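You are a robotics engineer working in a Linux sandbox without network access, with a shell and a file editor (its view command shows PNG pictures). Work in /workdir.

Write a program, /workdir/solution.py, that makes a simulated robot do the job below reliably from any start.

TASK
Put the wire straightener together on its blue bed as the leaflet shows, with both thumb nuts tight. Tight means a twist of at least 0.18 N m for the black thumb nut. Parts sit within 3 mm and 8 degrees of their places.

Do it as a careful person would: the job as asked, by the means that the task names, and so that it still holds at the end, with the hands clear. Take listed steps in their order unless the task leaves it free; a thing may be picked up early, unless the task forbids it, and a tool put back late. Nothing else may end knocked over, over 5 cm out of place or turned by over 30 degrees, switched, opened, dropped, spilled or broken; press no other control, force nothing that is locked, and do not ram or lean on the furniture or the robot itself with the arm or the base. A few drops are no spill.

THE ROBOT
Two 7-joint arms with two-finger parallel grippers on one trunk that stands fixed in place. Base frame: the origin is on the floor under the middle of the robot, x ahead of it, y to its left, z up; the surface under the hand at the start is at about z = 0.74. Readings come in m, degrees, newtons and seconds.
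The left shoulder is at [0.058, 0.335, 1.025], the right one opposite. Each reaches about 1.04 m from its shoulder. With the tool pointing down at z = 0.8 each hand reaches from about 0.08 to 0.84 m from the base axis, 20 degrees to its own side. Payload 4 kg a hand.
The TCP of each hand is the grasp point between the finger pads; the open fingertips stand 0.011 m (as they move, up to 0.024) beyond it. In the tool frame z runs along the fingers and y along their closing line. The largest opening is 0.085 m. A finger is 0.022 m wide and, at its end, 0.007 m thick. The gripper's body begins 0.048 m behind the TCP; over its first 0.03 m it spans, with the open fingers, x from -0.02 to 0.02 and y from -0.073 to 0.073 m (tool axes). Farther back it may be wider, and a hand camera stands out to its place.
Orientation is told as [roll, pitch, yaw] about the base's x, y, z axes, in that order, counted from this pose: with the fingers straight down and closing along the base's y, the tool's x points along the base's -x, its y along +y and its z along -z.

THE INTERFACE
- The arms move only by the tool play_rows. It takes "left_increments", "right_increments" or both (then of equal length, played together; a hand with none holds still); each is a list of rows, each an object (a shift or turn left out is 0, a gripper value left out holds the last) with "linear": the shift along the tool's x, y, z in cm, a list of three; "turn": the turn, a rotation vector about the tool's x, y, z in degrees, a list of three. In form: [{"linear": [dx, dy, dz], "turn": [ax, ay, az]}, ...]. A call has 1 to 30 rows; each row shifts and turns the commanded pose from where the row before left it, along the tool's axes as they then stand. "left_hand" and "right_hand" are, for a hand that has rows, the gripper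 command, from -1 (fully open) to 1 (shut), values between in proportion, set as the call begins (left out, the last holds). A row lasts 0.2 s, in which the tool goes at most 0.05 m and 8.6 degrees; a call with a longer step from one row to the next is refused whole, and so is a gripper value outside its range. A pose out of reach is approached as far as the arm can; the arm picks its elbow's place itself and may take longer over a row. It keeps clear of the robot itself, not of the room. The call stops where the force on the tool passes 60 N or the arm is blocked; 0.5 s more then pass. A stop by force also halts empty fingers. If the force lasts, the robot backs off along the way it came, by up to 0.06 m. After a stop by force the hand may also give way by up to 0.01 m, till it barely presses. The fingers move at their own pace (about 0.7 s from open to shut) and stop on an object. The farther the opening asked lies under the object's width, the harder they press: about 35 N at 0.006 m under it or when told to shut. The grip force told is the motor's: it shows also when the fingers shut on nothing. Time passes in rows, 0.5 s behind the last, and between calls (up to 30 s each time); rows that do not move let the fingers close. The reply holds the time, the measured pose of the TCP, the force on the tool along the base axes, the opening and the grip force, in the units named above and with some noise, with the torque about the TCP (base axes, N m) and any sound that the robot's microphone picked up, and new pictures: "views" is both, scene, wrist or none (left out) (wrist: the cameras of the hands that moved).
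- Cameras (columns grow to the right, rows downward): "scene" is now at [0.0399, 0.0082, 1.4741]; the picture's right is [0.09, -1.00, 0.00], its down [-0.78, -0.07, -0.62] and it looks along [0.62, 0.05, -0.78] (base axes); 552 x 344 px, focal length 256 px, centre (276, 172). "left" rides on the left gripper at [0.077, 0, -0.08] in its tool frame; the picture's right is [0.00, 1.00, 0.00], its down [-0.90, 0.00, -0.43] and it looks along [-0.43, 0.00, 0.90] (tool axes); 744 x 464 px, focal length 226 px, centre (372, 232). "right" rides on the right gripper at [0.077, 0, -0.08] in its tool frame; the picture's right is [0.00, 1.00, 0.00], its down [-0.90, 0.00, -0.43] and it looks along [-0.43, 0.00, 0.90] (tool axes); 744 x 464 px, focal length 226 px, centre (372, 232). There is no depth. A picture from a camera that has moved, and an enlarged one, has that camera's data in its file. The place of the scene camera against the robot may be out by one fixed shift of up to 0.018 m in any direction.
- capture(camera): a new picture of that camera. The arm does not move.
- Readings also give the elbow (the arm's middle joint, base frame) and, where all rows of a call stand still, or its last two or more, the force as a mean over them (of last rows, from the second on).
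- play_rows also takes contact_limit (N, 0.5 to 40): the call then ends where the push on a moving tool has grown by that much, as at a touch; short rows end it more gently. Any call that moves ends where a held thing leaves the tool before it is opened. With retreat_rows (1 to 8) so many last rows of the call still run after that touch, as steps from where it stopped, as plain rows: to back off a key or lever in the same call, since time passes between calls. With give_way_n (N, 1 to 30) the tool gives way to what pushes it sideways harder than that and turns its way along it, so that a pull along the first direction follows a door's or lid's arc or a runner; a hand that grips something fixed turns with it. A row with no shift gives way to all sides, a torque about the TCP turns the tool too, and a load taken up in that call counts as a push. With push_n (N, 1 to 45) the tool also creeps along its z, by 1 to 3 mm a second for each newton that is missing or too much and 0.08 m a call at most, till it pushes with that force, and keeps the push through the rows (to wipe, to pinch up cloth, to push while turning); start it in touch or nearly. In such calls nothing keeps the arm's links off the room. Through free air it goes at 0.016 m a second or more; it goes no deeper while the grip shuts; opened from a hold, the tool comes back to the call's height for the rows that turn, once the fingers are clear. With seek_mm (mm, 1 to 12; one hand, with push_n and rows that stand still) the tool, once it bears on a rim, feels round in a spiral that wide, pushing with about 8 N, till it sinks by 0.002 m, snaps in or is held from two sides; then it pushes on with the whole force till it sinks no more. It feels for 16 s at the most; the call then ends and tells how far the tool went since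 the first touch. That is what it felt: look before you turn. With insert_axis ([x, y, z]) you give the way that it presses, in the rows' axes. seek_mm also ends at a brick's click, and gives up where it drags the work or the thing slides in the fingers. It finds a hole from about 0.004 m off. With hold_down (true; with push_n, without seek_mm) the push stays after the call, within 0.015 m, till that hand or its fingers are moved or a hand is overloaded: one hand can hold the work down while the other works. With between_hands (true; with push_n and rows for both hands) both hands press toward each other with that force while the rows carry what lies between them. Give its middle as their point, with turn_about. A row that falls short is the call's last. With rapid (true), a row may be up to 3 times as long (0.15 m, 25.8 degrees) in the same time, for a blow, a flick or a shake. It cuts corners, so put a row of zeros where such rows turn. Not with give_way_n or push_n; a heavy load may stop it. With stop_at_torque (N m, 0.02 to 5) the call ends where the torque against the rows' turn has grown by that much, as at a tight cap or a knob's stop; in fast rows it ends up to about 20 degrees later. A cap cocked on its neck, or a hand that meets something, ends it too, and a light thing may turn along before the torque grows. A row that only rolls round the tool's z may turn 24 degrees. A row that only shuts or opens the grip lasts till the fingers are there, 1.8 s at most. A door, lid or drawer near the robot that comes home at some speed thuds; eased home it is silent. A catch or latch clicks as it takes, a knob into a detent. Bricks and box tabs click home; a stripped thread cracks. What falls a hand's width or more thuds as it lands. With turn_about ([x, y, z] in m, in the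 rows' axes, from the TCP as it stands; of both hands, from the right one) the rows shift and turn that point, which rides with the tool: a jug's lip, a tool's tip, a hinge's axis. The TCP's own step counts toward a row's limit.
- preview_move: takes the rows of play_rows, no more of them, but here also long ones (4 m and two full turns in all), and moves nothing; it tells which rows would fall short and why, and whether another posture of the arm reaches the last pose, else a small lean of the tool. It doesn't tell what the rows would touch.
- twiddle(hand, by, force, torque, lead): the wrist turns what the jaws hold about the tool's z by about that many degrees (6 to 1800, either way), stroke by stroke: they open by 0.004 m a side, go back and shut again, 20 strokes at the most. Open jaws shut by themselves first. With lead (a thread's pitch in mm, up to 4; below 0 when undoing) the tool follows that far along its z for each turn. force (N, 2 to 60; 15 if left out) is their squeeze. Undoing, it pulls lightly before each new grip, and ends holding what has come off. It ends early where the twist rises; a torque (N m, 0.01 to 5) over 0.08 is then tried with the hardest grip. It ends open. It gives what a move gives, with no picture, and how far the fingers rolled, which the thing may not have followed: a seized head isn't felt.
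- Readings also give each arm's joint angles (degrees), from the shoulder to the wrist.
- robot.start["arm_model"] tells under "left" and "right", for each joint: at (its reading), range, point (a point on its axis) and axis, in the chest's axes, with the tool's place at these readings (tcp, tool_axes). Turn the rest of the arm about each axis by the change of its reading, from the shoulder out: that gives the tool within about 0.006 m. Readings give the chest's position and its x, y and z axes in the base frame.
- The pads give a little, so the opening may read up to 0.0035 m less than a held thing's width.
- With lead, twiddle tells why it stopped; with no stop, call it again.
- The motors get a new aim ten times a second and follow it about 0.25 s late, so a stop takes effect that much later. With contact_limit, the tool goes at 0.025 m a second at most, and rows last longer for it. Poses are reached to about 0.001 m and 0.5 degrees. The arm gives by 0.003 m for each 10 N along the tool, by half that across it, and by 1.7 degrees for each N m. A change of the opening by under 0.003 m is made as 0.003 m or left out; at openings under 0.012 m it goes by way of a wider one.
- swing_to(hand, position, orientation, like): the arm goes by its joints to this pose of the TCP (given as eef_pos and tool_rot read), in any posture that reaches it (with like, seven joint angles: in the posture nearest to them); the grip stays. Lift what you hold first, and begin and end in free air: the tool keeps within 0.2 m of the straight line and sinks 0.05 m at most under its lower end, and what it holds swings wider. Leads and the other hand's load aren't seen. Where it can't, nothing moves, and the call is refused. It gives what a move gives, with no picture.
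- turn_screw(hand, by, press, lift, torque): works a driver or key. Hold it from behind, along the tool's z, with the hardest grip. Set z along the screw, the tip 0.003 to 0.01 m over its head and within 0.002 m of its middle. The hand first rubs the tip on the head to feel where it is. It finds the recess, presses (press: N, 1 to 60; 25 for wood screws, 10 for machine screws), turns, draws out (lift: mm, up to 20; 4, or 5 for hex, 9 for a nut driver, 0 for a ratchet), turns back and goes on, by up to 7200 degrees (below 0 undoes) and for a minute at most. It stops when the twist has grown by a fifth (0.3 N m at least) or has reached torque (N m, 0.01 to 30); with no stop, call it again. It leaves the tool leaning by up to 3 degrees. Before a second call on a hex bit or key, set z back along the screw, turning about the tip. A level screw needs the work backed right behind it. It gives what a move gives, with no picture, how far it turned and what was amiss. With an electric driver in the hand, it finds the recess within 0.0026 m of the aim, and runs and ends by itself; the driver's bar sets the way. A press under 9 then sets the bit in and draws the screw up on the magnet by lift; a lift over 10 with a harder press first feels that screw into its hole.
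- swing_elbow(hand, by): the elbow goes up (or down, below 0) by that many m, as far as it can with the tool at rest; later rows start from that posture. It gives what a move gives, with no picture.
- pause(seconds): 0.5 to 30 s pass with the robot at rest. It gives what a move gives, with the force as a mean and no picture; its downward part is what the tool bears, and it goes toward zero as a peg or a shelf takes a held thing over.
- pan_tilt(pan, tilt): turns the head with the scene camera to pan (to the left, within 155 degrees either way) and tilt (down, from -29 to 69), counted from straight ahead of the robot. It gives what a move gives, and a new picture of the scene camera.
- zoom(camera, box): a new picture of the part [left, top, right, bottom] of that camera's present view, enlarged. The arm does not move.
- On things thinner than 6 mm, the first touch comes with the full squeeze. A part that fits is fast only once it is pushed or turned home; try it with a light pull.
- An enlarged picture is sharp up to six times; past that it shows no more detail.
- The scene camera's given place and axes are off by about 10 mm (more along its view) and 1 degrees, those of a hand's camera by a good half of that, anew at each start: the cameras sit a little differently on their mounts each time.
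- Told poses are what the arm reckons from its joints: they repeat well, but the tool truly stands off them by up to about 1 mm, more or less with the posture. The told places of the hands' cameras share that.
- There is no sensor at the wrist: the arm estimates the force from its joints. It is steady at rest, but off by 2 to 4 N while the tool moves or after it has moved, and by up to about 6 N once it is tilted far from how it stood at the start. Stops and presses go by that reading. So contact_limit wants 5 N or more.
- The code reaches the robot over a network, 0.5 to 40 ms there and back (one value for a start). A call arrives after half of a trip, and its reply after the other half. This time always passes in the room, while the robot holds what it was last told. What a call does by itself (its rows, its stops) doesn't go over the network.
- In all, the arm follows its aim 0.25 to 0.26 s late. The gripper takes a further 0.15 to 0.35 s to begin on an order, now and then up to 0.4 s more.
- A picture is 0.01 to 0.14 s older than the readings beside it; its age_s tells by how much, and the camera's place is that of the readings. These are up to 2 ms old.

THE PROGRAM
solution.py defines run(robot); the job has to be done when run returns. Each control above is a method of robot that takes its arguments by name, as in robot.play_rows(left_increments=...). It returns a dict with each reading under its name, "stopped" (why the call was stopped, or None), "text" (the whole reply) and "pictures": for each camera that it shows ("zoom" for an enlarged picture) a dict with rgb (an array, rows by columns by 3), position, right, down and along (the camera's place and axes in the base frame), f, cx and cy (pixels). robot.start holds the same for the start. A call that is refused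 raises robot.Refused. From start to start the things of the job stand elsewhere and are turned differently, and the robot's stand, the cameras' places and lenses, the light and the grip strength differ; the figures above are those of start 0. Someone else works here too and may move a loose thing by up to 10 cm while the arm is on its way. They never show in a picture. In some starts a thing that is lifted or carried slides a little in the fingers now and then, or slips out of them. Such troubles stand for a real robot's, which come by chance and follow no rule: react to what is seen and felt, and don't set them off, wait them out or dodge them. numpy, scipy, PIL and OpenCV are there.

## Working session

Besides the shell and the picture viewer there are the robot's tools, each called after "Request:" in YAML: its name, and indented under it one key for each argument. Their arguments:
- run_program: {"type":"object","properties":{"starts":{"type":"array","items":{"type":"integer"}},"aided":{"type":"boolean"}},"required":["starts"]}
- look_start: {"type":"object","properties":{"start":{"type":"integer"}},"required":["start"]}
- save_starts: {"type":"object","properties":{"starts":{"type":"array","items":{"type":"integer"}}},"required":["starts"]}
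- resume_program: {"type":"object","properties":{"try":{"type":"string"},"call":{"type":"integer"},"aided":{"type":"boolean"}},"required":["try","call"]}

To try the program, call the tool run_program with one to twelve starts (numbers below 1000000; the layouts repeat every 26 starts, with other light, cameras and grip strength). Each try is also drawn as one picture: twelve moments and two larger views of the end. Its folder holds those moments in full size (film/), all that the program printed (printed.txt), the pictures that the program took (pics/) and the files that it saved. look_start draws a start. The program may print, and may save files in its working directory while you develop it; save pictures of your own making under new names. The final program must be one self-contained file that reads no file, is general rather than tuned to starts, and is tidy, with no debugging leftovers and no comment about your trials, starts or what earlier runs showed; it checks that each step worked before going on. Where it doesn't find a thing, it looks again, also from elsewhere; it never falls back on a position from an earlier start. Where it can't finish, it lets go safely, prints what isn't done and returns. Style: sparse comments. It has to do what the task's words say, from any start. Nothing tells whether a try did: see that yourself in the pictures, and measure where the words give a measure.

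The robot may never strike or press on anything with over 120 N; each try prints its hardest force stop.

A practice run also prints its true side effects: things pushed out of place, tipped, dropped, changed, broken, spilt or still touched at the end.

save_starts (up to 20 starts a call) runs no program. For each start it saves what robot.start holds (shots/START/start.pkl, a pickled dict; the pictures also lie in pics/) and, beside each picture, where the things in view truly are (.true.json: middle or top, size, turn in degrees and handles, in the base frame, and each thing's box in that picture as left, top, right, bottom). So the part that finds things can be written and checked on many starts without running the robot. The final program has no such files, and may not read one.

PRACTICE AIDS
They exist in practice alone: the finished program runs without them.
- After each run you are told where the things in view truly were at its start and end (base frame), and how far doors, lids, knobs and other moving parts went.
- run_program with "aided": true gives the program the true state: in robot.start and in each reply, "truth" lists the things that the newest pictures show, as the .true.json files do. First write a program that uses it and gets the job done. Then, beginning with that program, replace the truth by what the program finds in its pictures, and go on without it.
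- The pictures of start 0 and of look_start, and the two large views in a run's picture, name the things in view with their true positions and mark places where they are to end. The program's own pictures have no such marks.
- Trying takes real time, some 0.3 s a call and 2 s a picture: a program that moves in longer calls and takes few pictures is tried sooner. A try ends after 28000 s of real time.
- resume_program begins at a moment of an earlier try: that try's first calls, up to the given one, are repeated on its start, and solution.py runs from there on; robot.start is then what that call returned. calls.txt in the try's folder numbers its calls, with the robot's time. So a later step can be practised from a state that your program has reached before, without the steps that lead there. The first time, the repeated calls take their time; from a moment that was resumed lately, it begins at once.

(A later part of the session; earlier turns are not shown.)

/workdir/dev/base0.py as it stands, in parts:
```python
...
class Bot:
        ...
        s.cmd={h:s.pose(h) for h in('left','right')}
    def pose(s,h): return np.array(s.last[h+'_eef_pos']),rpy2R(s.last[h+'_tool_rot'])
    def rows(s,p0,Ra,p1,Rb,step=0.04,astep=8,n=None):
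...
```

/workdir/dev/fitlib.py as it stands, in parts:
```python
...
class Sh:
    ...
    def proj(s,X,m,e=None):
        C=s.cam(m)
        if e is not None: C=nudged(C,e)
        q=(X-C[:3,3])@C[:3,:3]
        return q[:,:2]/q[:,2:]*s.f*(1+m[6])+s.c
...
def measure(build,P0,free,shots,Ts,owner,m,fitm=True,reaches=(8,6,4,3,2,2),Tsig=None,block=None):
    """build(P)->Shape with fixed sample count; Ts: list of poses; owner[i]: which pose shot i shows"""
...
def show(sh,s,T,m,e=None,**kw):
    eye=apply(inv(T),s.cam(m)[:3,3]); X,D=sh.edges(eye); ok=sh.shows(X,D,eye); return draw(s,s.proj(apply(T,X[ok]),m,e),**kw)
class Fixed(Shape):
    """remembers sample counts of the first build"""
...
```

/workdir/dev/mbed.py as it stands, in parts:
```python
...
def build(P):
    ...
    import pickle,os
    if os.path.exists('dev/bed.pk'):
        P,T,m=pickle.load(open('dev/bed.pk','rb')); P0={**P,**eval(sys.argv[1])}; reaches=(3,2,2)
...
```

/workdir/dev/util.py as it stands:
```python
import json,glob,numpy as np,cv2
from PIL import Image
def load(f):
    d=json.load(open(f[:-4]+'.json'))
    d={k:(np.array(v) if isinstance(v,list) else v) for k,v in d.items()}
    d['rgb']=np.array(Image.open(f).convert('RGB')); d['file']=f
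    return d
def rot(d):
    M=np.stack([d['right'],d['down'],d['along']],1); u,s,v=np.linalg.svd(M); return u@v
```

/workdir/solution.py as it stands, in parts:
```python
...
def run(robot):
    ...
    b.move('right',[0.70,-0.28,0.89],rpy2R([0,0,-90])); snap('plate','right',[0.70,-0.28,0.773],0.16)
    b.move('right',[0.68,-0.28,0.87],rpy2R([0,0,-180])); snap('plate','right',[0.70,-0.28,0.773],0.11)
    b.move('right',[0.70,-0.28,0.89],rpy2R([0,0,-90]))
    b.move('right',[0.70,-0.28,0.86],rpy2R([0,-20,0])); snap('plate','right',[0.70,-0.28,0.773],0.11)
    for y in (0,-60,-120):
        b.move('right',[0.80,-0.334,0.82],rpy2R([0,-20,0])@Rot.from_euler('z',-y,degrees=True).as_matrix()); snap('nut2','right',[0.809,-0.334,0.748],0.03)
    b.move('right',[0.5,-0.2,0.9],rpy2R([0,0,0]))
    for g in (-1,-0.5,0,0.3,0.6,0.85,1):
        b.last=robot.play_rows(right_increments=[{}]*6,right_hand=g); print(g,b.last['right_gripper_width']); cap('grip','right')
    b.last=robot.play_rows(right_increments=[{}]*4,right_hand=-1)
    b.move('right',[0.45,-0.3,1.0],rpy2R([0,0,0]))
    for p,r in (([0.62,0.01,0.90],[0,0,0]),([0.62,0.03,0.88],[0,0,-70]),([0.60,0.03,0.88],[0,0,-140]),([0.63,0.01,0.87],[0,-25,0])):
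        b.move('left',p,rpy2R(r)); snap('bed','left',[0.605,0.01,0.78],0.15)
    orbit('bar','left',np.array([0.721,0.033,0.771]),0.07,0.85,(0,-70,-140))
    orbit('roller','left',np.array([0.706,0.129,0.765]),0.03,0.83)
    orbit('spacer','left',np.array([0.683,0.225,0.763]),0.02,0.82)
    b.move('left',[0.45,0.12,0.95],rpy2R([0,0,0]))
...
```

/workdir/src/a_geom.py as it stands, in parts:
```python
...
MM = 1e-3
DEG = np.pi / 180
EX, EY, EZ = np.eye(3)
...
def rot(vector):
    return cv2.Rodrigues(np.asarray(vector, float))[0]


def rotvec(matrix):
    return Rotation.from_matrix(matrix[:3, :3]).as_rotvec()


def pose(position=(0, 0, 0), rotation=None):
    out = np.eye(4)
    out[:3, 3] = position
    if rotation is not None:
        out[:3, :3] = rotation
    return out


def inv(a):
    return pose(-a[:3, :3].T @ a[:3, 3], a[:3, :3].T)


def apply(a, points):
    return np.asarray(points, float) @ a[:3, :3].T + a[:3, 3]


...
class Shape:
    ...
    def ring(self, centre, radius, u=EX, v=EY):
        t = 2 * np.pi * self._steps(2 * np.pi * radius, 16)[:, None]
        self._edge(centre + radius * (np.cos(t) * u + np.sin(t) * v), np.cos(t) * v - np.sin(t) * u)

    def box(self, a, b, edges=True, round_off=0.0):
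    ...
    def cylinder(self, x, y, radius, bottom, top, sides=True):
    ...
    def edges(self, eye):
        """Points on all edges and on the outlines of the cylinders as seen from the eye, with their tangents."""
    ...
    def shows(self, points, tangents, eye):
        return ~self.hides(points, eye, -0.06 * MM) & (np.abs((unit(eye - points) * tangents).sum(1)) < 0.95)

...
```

View /workdir/pics/m1.png

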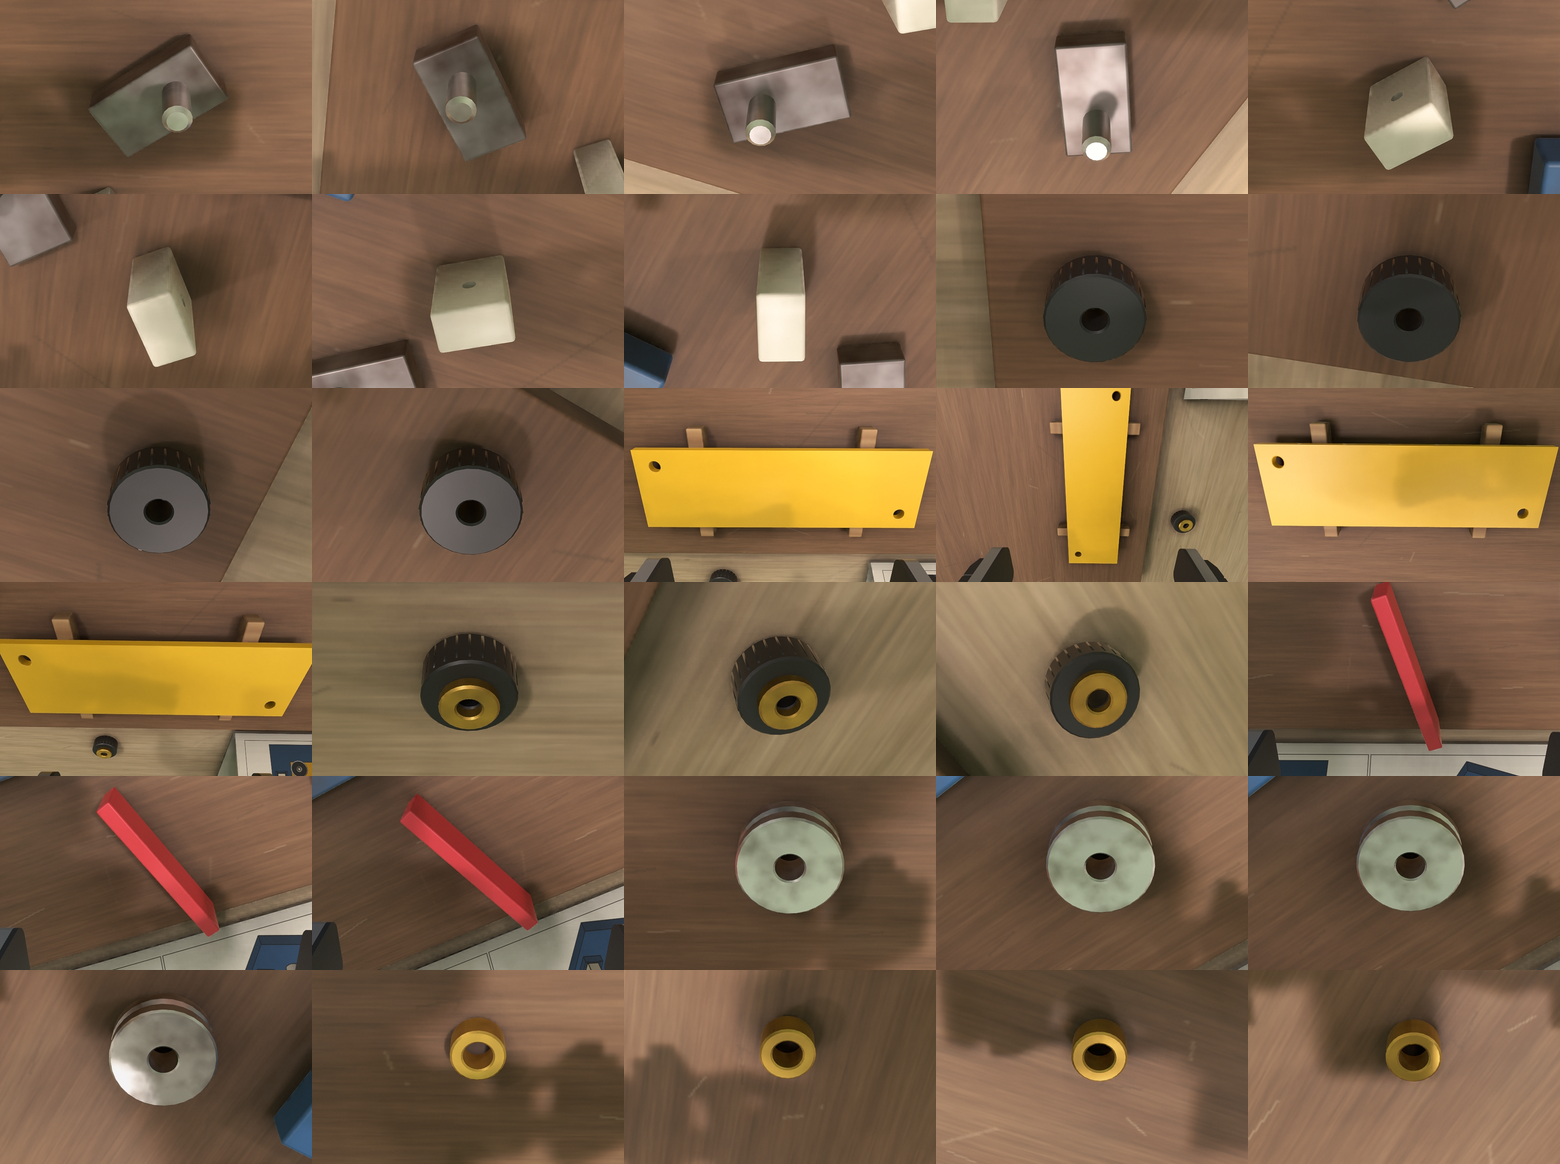

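View /workdir/pics/m2.png

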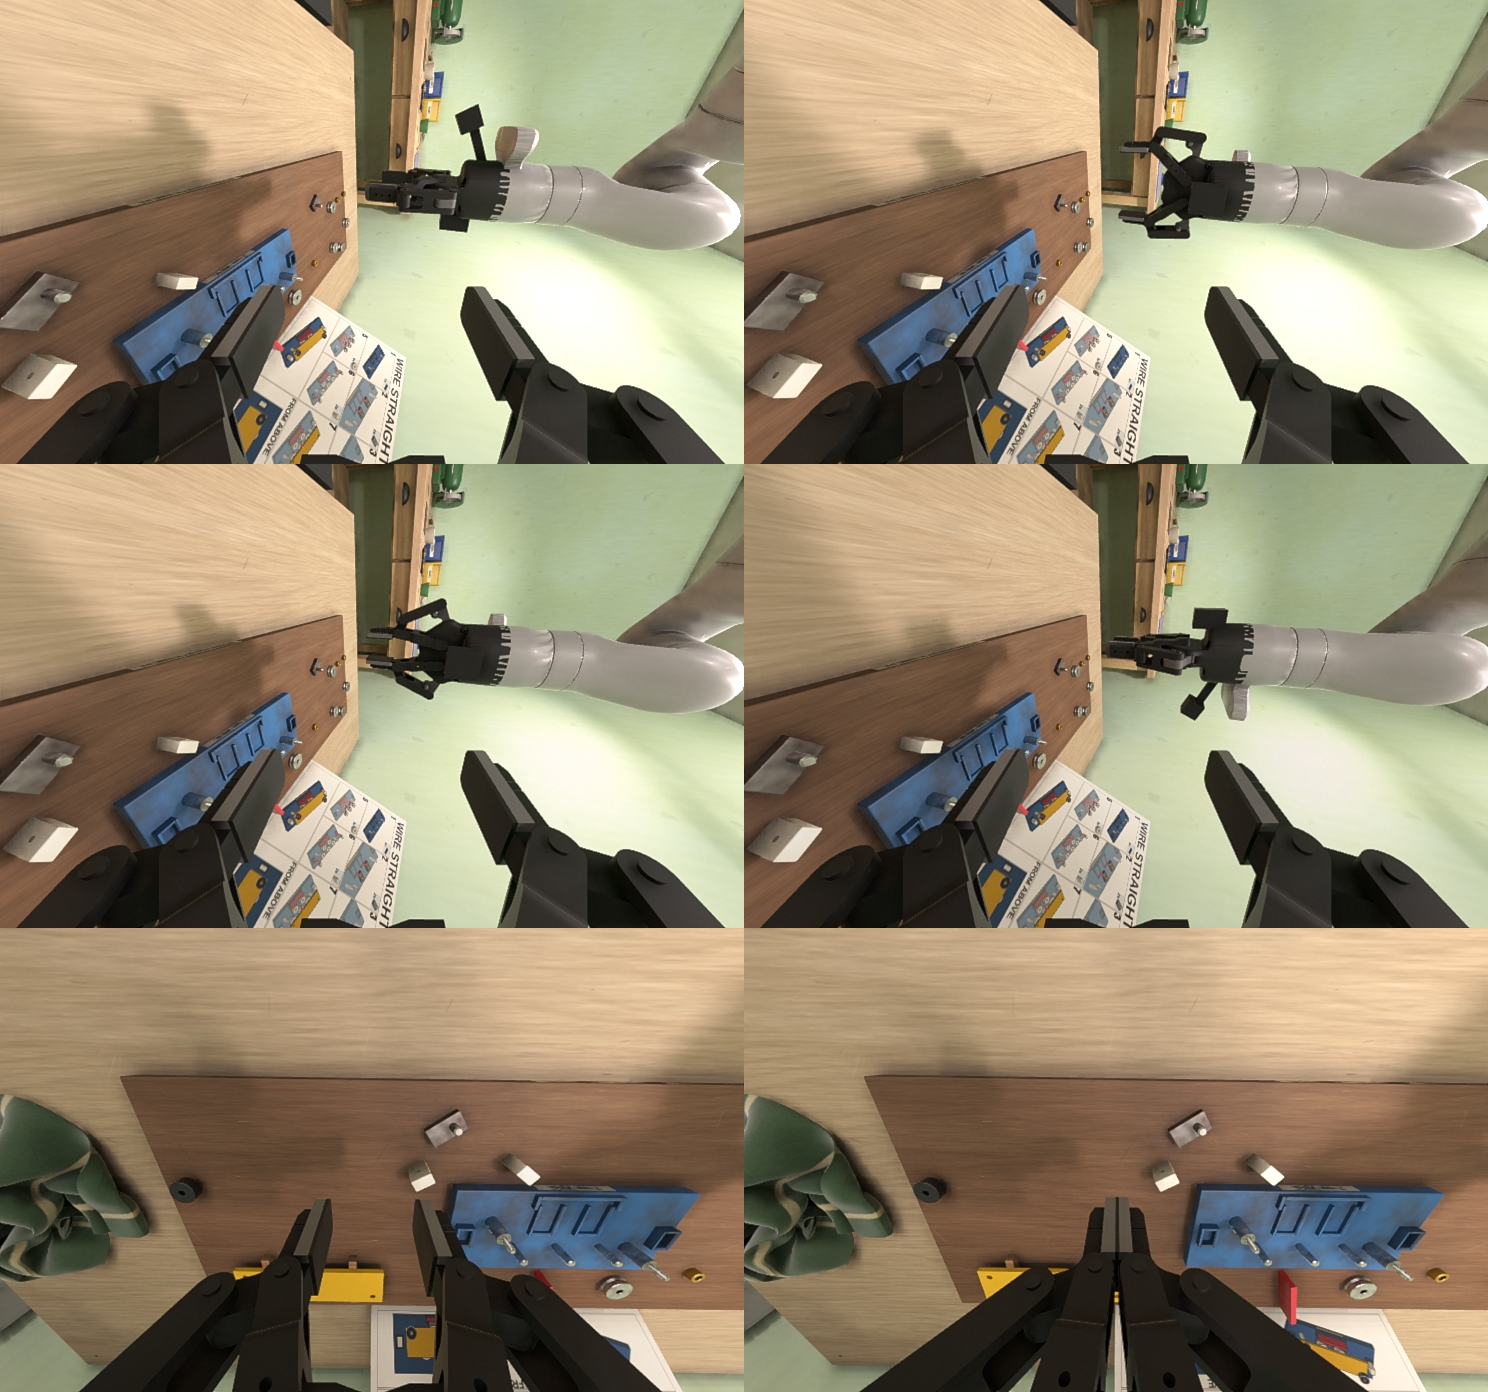

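```bash
cd /workdir; cat > dev/mparts.py <<'EOF'
from fitlib import *
import pickle, mbed
L=pickle.load(open('runs/006_start0/log.pk','rb'))
PB,TB,mR=pickle.load(open('dev/bed.pk','rb')); mR[6]=0
S=lambda tag:[Sh(d) for d in L if d['file']==tag]
import os
if not os.path.exists('dev/mL.npy'):
    # coarse start: search the mount shift on one picture
    sh=mbed.build(PB); s=S('bed')[0]; best=[]
    gx=cv2.Sobel(s.tone,-1,1,0)/8; gy=cv2.Sobel(s.tone,-1,0,1)/8; g=np.sqrt((gx**2+gy**2).sum(2)); g=cv2.GaussianBlur(g/(g+0.04),(0,0),1.2)
    eye=apply(inv(TB),s.told[:3,3]); X,D=sh.edges(eye); X=apply(TB,X[sh.shows(X,D,eye)])
    for d in itertools.product(np.arange(-10,10.1,0.7),np.arange(-10,10.1,0.7),np.arange(-10,10.1,2.5)):
        m=np.r_[np.array(d)*MM,0,0,0,0]; uv=np.clip(s.proj(X,m).round().astype(int),0,[743,463]); best.append((g[uv[:,1],uv[:,0]].mean(),d))
    m=np.r_[np.array(max(best)[1])*MM,0,0,0,0]; print(max(best))
    _,Ts,mL,E=measure(mbed.build,PB,[],S('bed'),[TB],[0]*4,m,reaches=(12,8,6,4,3,2,2)); print(mL*1000,Ts[0][:3,3],(E*1000).round(2)); np.save('dev/mL.npy',mL)
mL=np.load('dev/mL.npy')
def block(P):
    g=type('g',(),P); s=Fixed('block',1); s.box((-g.a,-g.b,0),(g.a,g.b,g.h)); s.cylinder(0,g.p,g.r,g.h,g.H-g.c); s.ring((0,g.p,g.H),g.r-g.c); s.ring((0,g.p,g.H-g.c),g.r); s.ring((0,g.p,g.h),g.r); return s
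def guide(P):
    g=type('g',(),P); s=Fixed('guide',1); s.box((-g.a,-g.b,0),(g.a,g.b,g.h))
    for k in(-1,1): s.ring((k*g.a,0,g.z),g.r,EY,EZ)
    return s
def nut(P):
    g=type('g',(),P); s=Fixed('nut',1); s.cylinder(0,0,g.R,g.b+g.c,g.H-g.c); s.cylinder(0,0,g.r,0,g.b+g.c); s.cylinder(0,0,g.R-g.c,g.b,g.H,False)
    s.ring((0,0,g.H),g.R-g.c); s.ring((0,0,g.H-g.c),g.R); s.ring((0,0,g.b+g.c),g.R); s.ring((0,0,g.H),g.h); s.ring((0,0,0),g.r);s.ring((0,0,0),g.h2);s.ring((0,0,g.b),g.r); return s
def spacer(P):
    g=type('g',(),P); s=Fixed('spacer',1); s.cylinder(0,0,g.R,g.c,g.H-g.c); s.cylinder(0,0,g.R-g.c,0,g.H,False)
    s.ring((0,0,g.H),g.R-g.c); s.ring((0,0,g.H-g.c),g.R); s.ring((0,0,g.c),g.R); s.ring((0,0,g.H),g.h+g.c2); s.ring((0,0,g.H-g.c2),g.h); s.cylinders[:,4]=(g.H-g.c2)*MM; return s
def roller(P):
    g=type('g',(),P); s=Fixed('roller',1); s.cylinder(0,0,g.R,0,g.a);s.cylinder(0,0,g.R,g.H-g.a,g.H); s.cylinder(0,0,12,0,g.H,False)
    for z in(0,g.a,g.H-g.a,g.H): s.ring((0,0,z),g.R)
    s.ring((0,0,g.H),g.h); return s
def plate(P):
    g=type('g',(),P); s=Fixed('plate',2); s.box((-g.a,-g.b,0),(g.a,g.b,g.h))
    for k in(-1,1): s.ring((k*g.x,k*g.y,g.h),g.r)
    return s
def bar(P):
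    g=type('g',(),P); s=Fixed('bar',2); s.box((-g.a,-g.b,0),(g.a,g.b,g.h)); return s
Z=lambda d:rot(EZ*d*DEG)
jobs=[('block',block,dict(a=10,b=18,h=10,p=6,r=4,H=26,c=1.2),['block'],[pose((0.489,-0.133,0.758),Z(35))],mR),
('guide',guide,dict(a=6,b=10,h=30,z=17,r=1.7),['guide'],[pose((0.534,-0.154,0.758),Z(31))],mR),
('nut',nut,dict(R=13,b=4,c=0.7,H=16,r=8,h=3.5,h2=3.3),['nut','nut2'],[pose((0.559,-0.4,0.758)),pose((0.81,-0.334,0.756),rot(EX*np.pi))],mR),
('spacer',spacer,dict(R=8,c=.6,H=10,h=4.3,c2=0.7),['spacer'],[pose((0.683,0.225,0.758))],mL),
('roller',roller,dict(R=16,a=4,H=14,h=4.5),['roller'],[pose((0.706,0.129,0.758))],mL),
('plate',plate,dict(a=28,b=94,h=6,x=17,y=81,r=3.6),['plate'],[pose((0.7,-0.28,0.77))],mR),
('bar',bar,dict(a=40,b=3.5,h=26),['bar'],[pose((0.721,0.033,0.758),Z(-161))],mL)]
ims=[]
for name,b,P,tags,Ts,m in jobs:
    shots=sum([S(t) for t in tags],[]); own=sum([[i]*len(S(t)) for i,t in enumerate(tags)],[])
    _,Ts,_,E=measure(b,P,[],shots,Ts,own,m,fitm=False,reaches=(24,16,10,6,4))
    P,Ts,_,E=measure(b,P,list(P),shots,Ts,own,m,fitm=False,reaches=(8,6,4,3,2))
    print(name,{k:round(float(v),2) for k,v in P.items()},[(T[:3,3].round(4),np.degrees(rotvec(T)).round(1)) for T in Ts])
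    if name=='bar': continue
    for i in ((0,-1) if name in('nut','plate','guide') else (-1,)):
        im=show(b(P),shots[i],Ts[own[i]],m,E[i]); ims.append(im[250:850,450:1050] if name!='plate' else im[100:700,:600])
Image.fromarray(np.vstack([np.hstack(ims[i:i+3]) for i in(0,3,6)])).resize((1500,1500)).save('pics/m1.png')
EOF
time python3 dev/mparts.py
```

```text
(np.float32(0.6935282), (np.float64(-3.000000000000007), np.float64(7.499999999999982), np.float64(-10.0)))
[-2.40523059  4.81491487 -9.34194504 -3.13447728 -1.67503202 -8.84653194
 -0.20610999] [0.60432925 0.00929638 0.77548023] [[ 0.03  0.07  0.38  0.07 -0.01  0.3 ]
 [ 0.01  0.01 -0.26  0.06  0.06 -0.14]
 [-0.01  0.   -0.14  0.02  0.04 -0.15]
 [-0.03 -0.08  0.02 -0.05 -0.13 -0.01]]
block {'a': 9.94, 'b': 17.64, 'h': 9.01, 'p': 6.35, 'r': 3.97, 'H': 25.57, 'c': 1.18} [(array([ 0.4886, -0.1334,  0.7595]), array([ 0.2, -0. , 34.8]))]
guide {'a': 5.94, 'b': 9.88, 'h': 28.87, 'z': 16.26, 'r': 1.87} [(array([ 0.5343, -0.1545,  0.7598]), array([ 0. , -0.1, 30.9]))]
nut {'R': 12.96, 'b': 3.48, 'c': 0.6, 'H': 15.49, 'r': 8.02, 'h': 3.83, 'h2': 3.33} [(array([ 0.5591, -0.4006,  0.7596]), array([-0.1, -0.1,  0. ])), (array([ 0.8095, -0.3347,  0.7565]), array([1.798e+02, 0.000e+00, 1.000e-01]))]
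spacer {'R': 7.96, 'c': 0.61, 'H': 9.94, 'h': 4.3, 'c2': 0.53} [(array([0.6822, 0.2254, 0.759 ]), array([ 0. , -0.1,  0. ]))]
roller {'R': 15.9, 'a': 4.21, 'H': 12.53, 'h': 4.34} [(array([0.7055, 0.1288, 0.7596]), array([-0.1,  0.2,  1.3]))]
plate {'a': 27.93, 'b': 93.72, 'h': 5.81, 'x': 16.94, 'y': 80.68, 'r': 3.64} [(array([ 0.701 , -0.2804,  0.7718]), array([-0.1, -0.1,  0.1]))]
bar {'a': 39.92, 'b': 3.41, 'h': 24.99} [(array([0.7206, 0.0325, 0.7589]), array([  -0.8,    0.4, -161. ]))]
real	0m49.260s
user	1m23.158s
sys	0m1.508s
```

View /workdir/pics/m1.png

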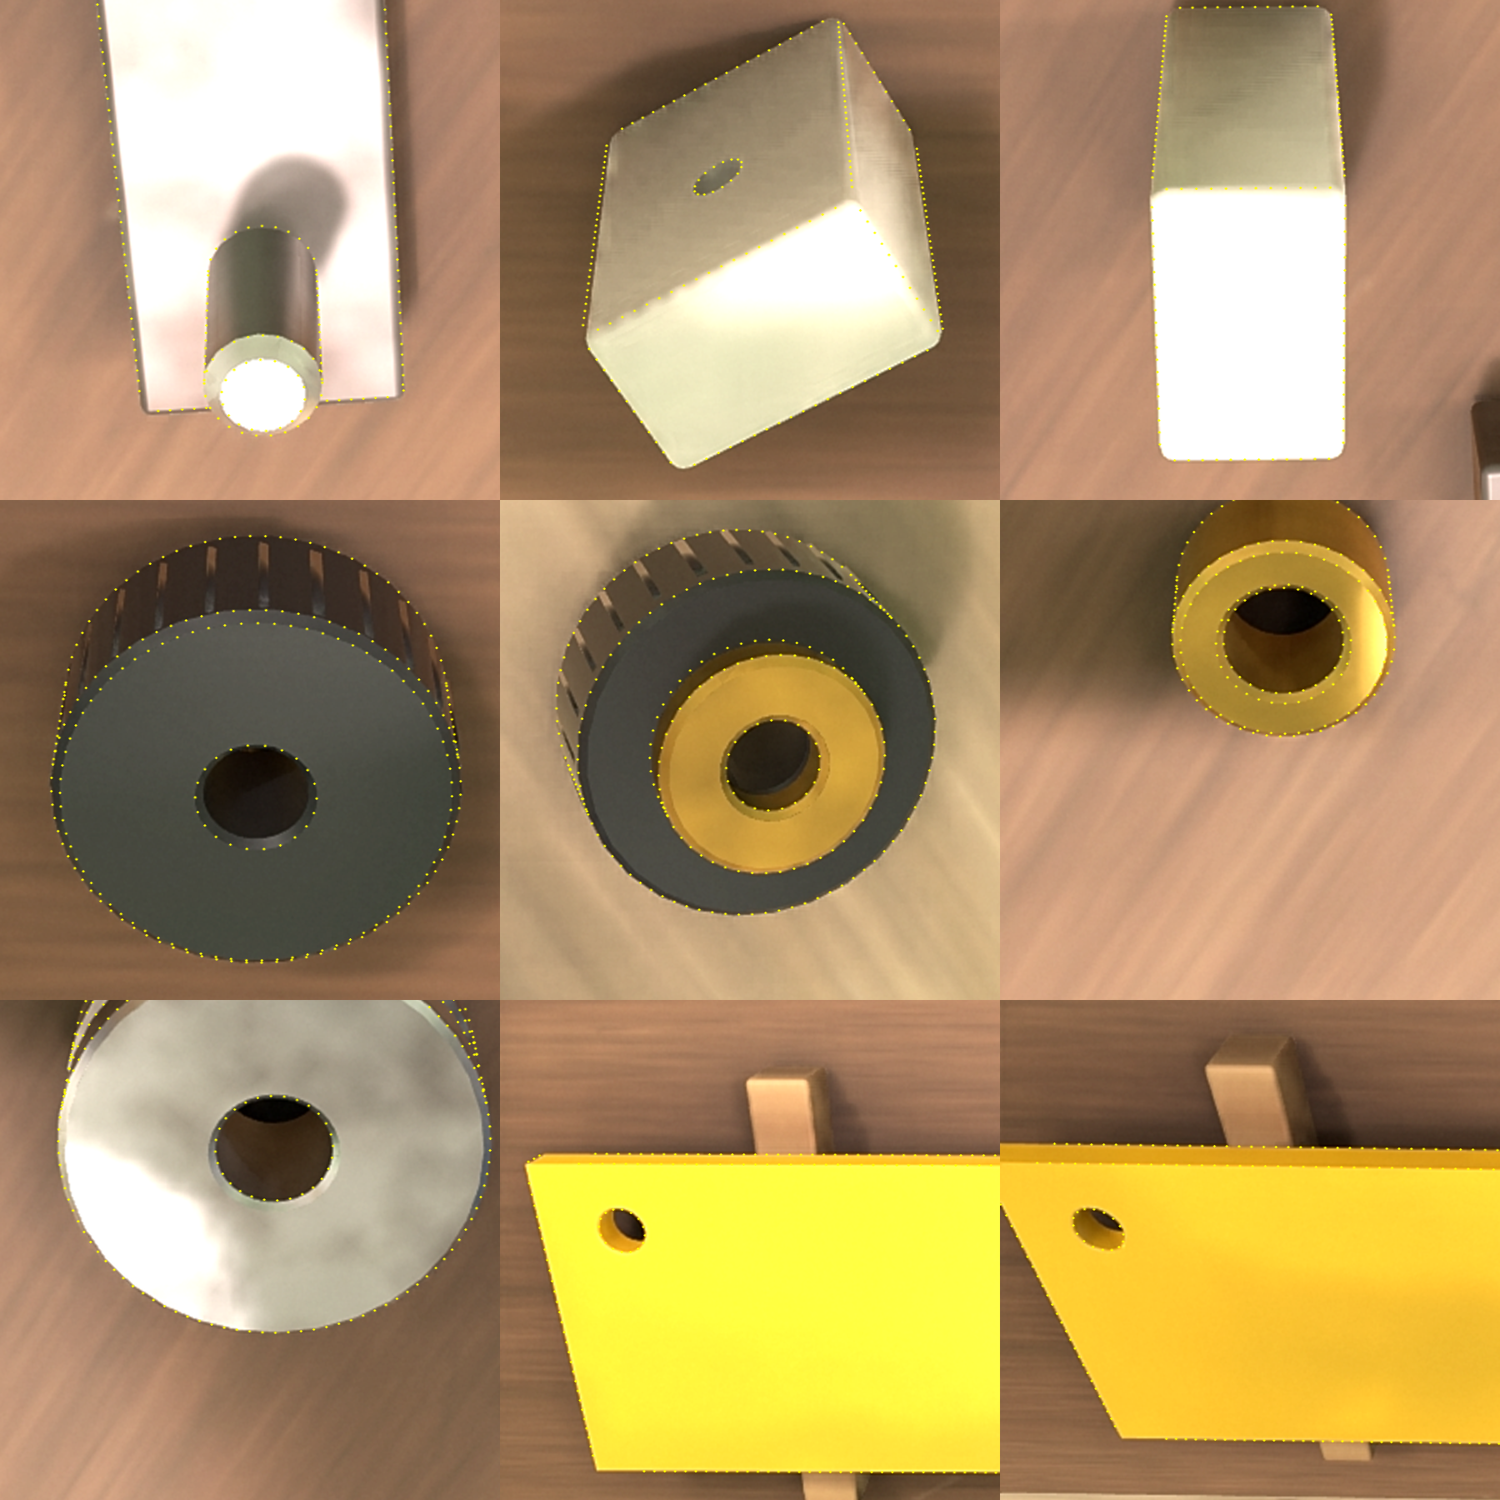

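```bash
cd /workdir; cat > dev/mgrip.py <<'EOF'
from fitlib import *
import pickle
L=pickle.load(open('runs/006_start0/log.pk','rb'))
PB,TB,mR=pickle.load(open('dev/bed.pk','rb')); mR[6]=0
R0=np.diag([-1.,1,-1])
def tool(st,h): return pose(st[h+'_eef_pos'],Rotation.from_euler('xyz',st[h+'_tool_rot'],degrees=True).as_matrix()@R0)
def plane(d,T,ax,off,a0,a1,z0,z1,res,step=20):
    s=Sh(d); A,Z=np.meshgrid(np.arange(a0,a1,res),np.arange(z0,z1,res))
    X=np.stack([A,A*0+off,Z] if ax==0 else [A*0+off,A,Z],-1).reshape(-1,3)*MM
    uv=s.proj(apply(T,X),mR).reshape(*A.shape,2).astype('f4')
    o=cv2.remap(s.rgb,uv[...,0],uv[...,1],cv2.INTER_CUBIC); o=((o/255.)**0.6*255).astype('u1')
    for k in range(-200,200,step):
        c=int((k-a0)/res); cv2.putText(o,str(k),(c-10,10),0,0.33,(255,0,0)); cv2.putText(o,str(k),(0,int((k-z0)/res)+4),0,0.33,(255,0,0))
    for k in range(-200,200,step//2):
        for j in range(-300,200,step//2):
            if a0<k<a1 and z0<j<z1: cv2.circle(o,(int((k-a0)/res),int((j-z0)/res)),1,(255,0,0),-1)
    return o
O=[d for d in L if d['file']=='other']
r1=[plane(d,tool(d['state'],'left'),ax,0,-80+20*(ax==0),80+40*(ax==0),-190,40,0.4) for d,ax in zip(O[:3],(0,1,1))]
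G=[d for d in L if d['file']=='grip']
r2=[plane(d,tool(d['state'],'right'),1,11,0,75,-60,32,0.22,10) for d in (G[0],G[2],G[4],G[6])]
print([d['state']['right_gripper_width'] for d in G])
a,b=np.hstack(r1),np.hstack(r2); w=max(a.shape[1],b.shape[1])
Image.fromarray(np.vstack([np.pad(x,((0,0),(0,w-x.shape[1]),(0,0))) for x in(a,b)])).save('pics/m1.png')
EOF
python3 dev/mgrip.py
```

```text
[0.0852, 0.0644, 0.0423, 0.0304, 0.0172, 0.0065, 0.0]
```

View /workdir/pics/m1.png

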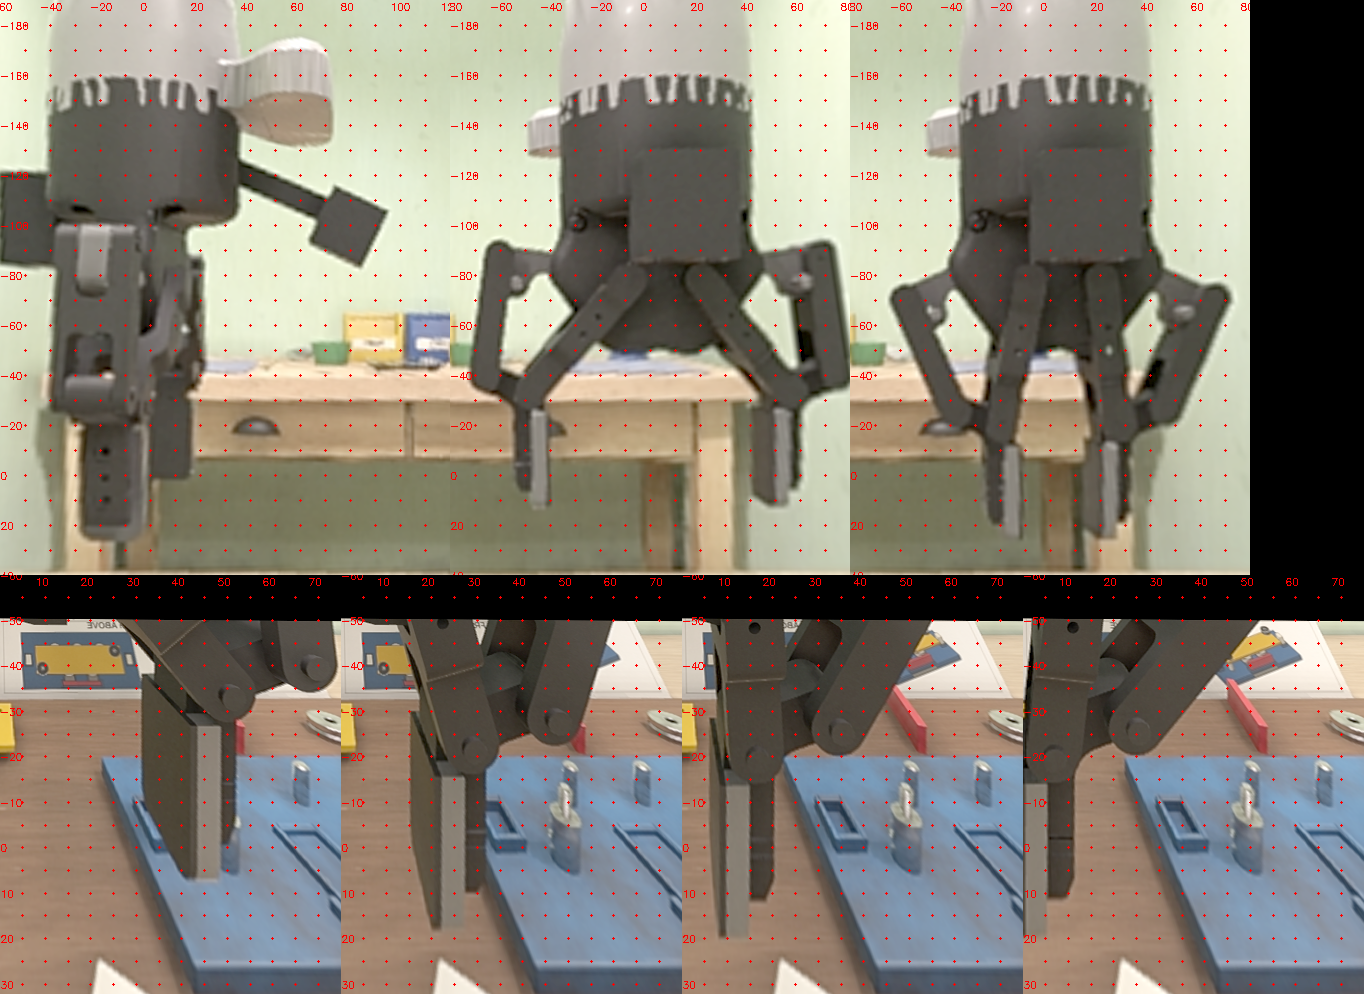

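```bash
cd /workdir; cat > dev/chroma.py <<'EOF'
from fitlib import *
rows=[]
for st,c in ((1,'left'),(3,'left'),(5,'right'),(7,'left'),(9,'right'),(11,'left'),(8,'right')):
    d=load(f'shots/{st}/pics/000_{c}.png'); im=d['rgb'][110:370,60:600] if c=='left' else d['rgb'][110:370,130:670]
    t=cv2.GaussianBlur(np.log(im.astype('f4')+8),(0,0),0.8)
    a=t[...,0]-t[...,2]; b=t[...,1]-(t[...,0]+t[...,2])/2
    g=lambda x,lo,hi:cv2.applyColorMap(np.clip((x-lo)/(hi-lo)*255,0,255).astype('u1'),cv2.COLORMAP_TURBO)[...,::-1]
    rows.append(np.hstack([im,g(a,-0.2,1.2),g(b,-0.25,0.3)]))
Image.fromarray(np.vstack(rows)).save('pics/m1.png')
EOF
python3 dev/chroma.py
```

```text
(no output)
```

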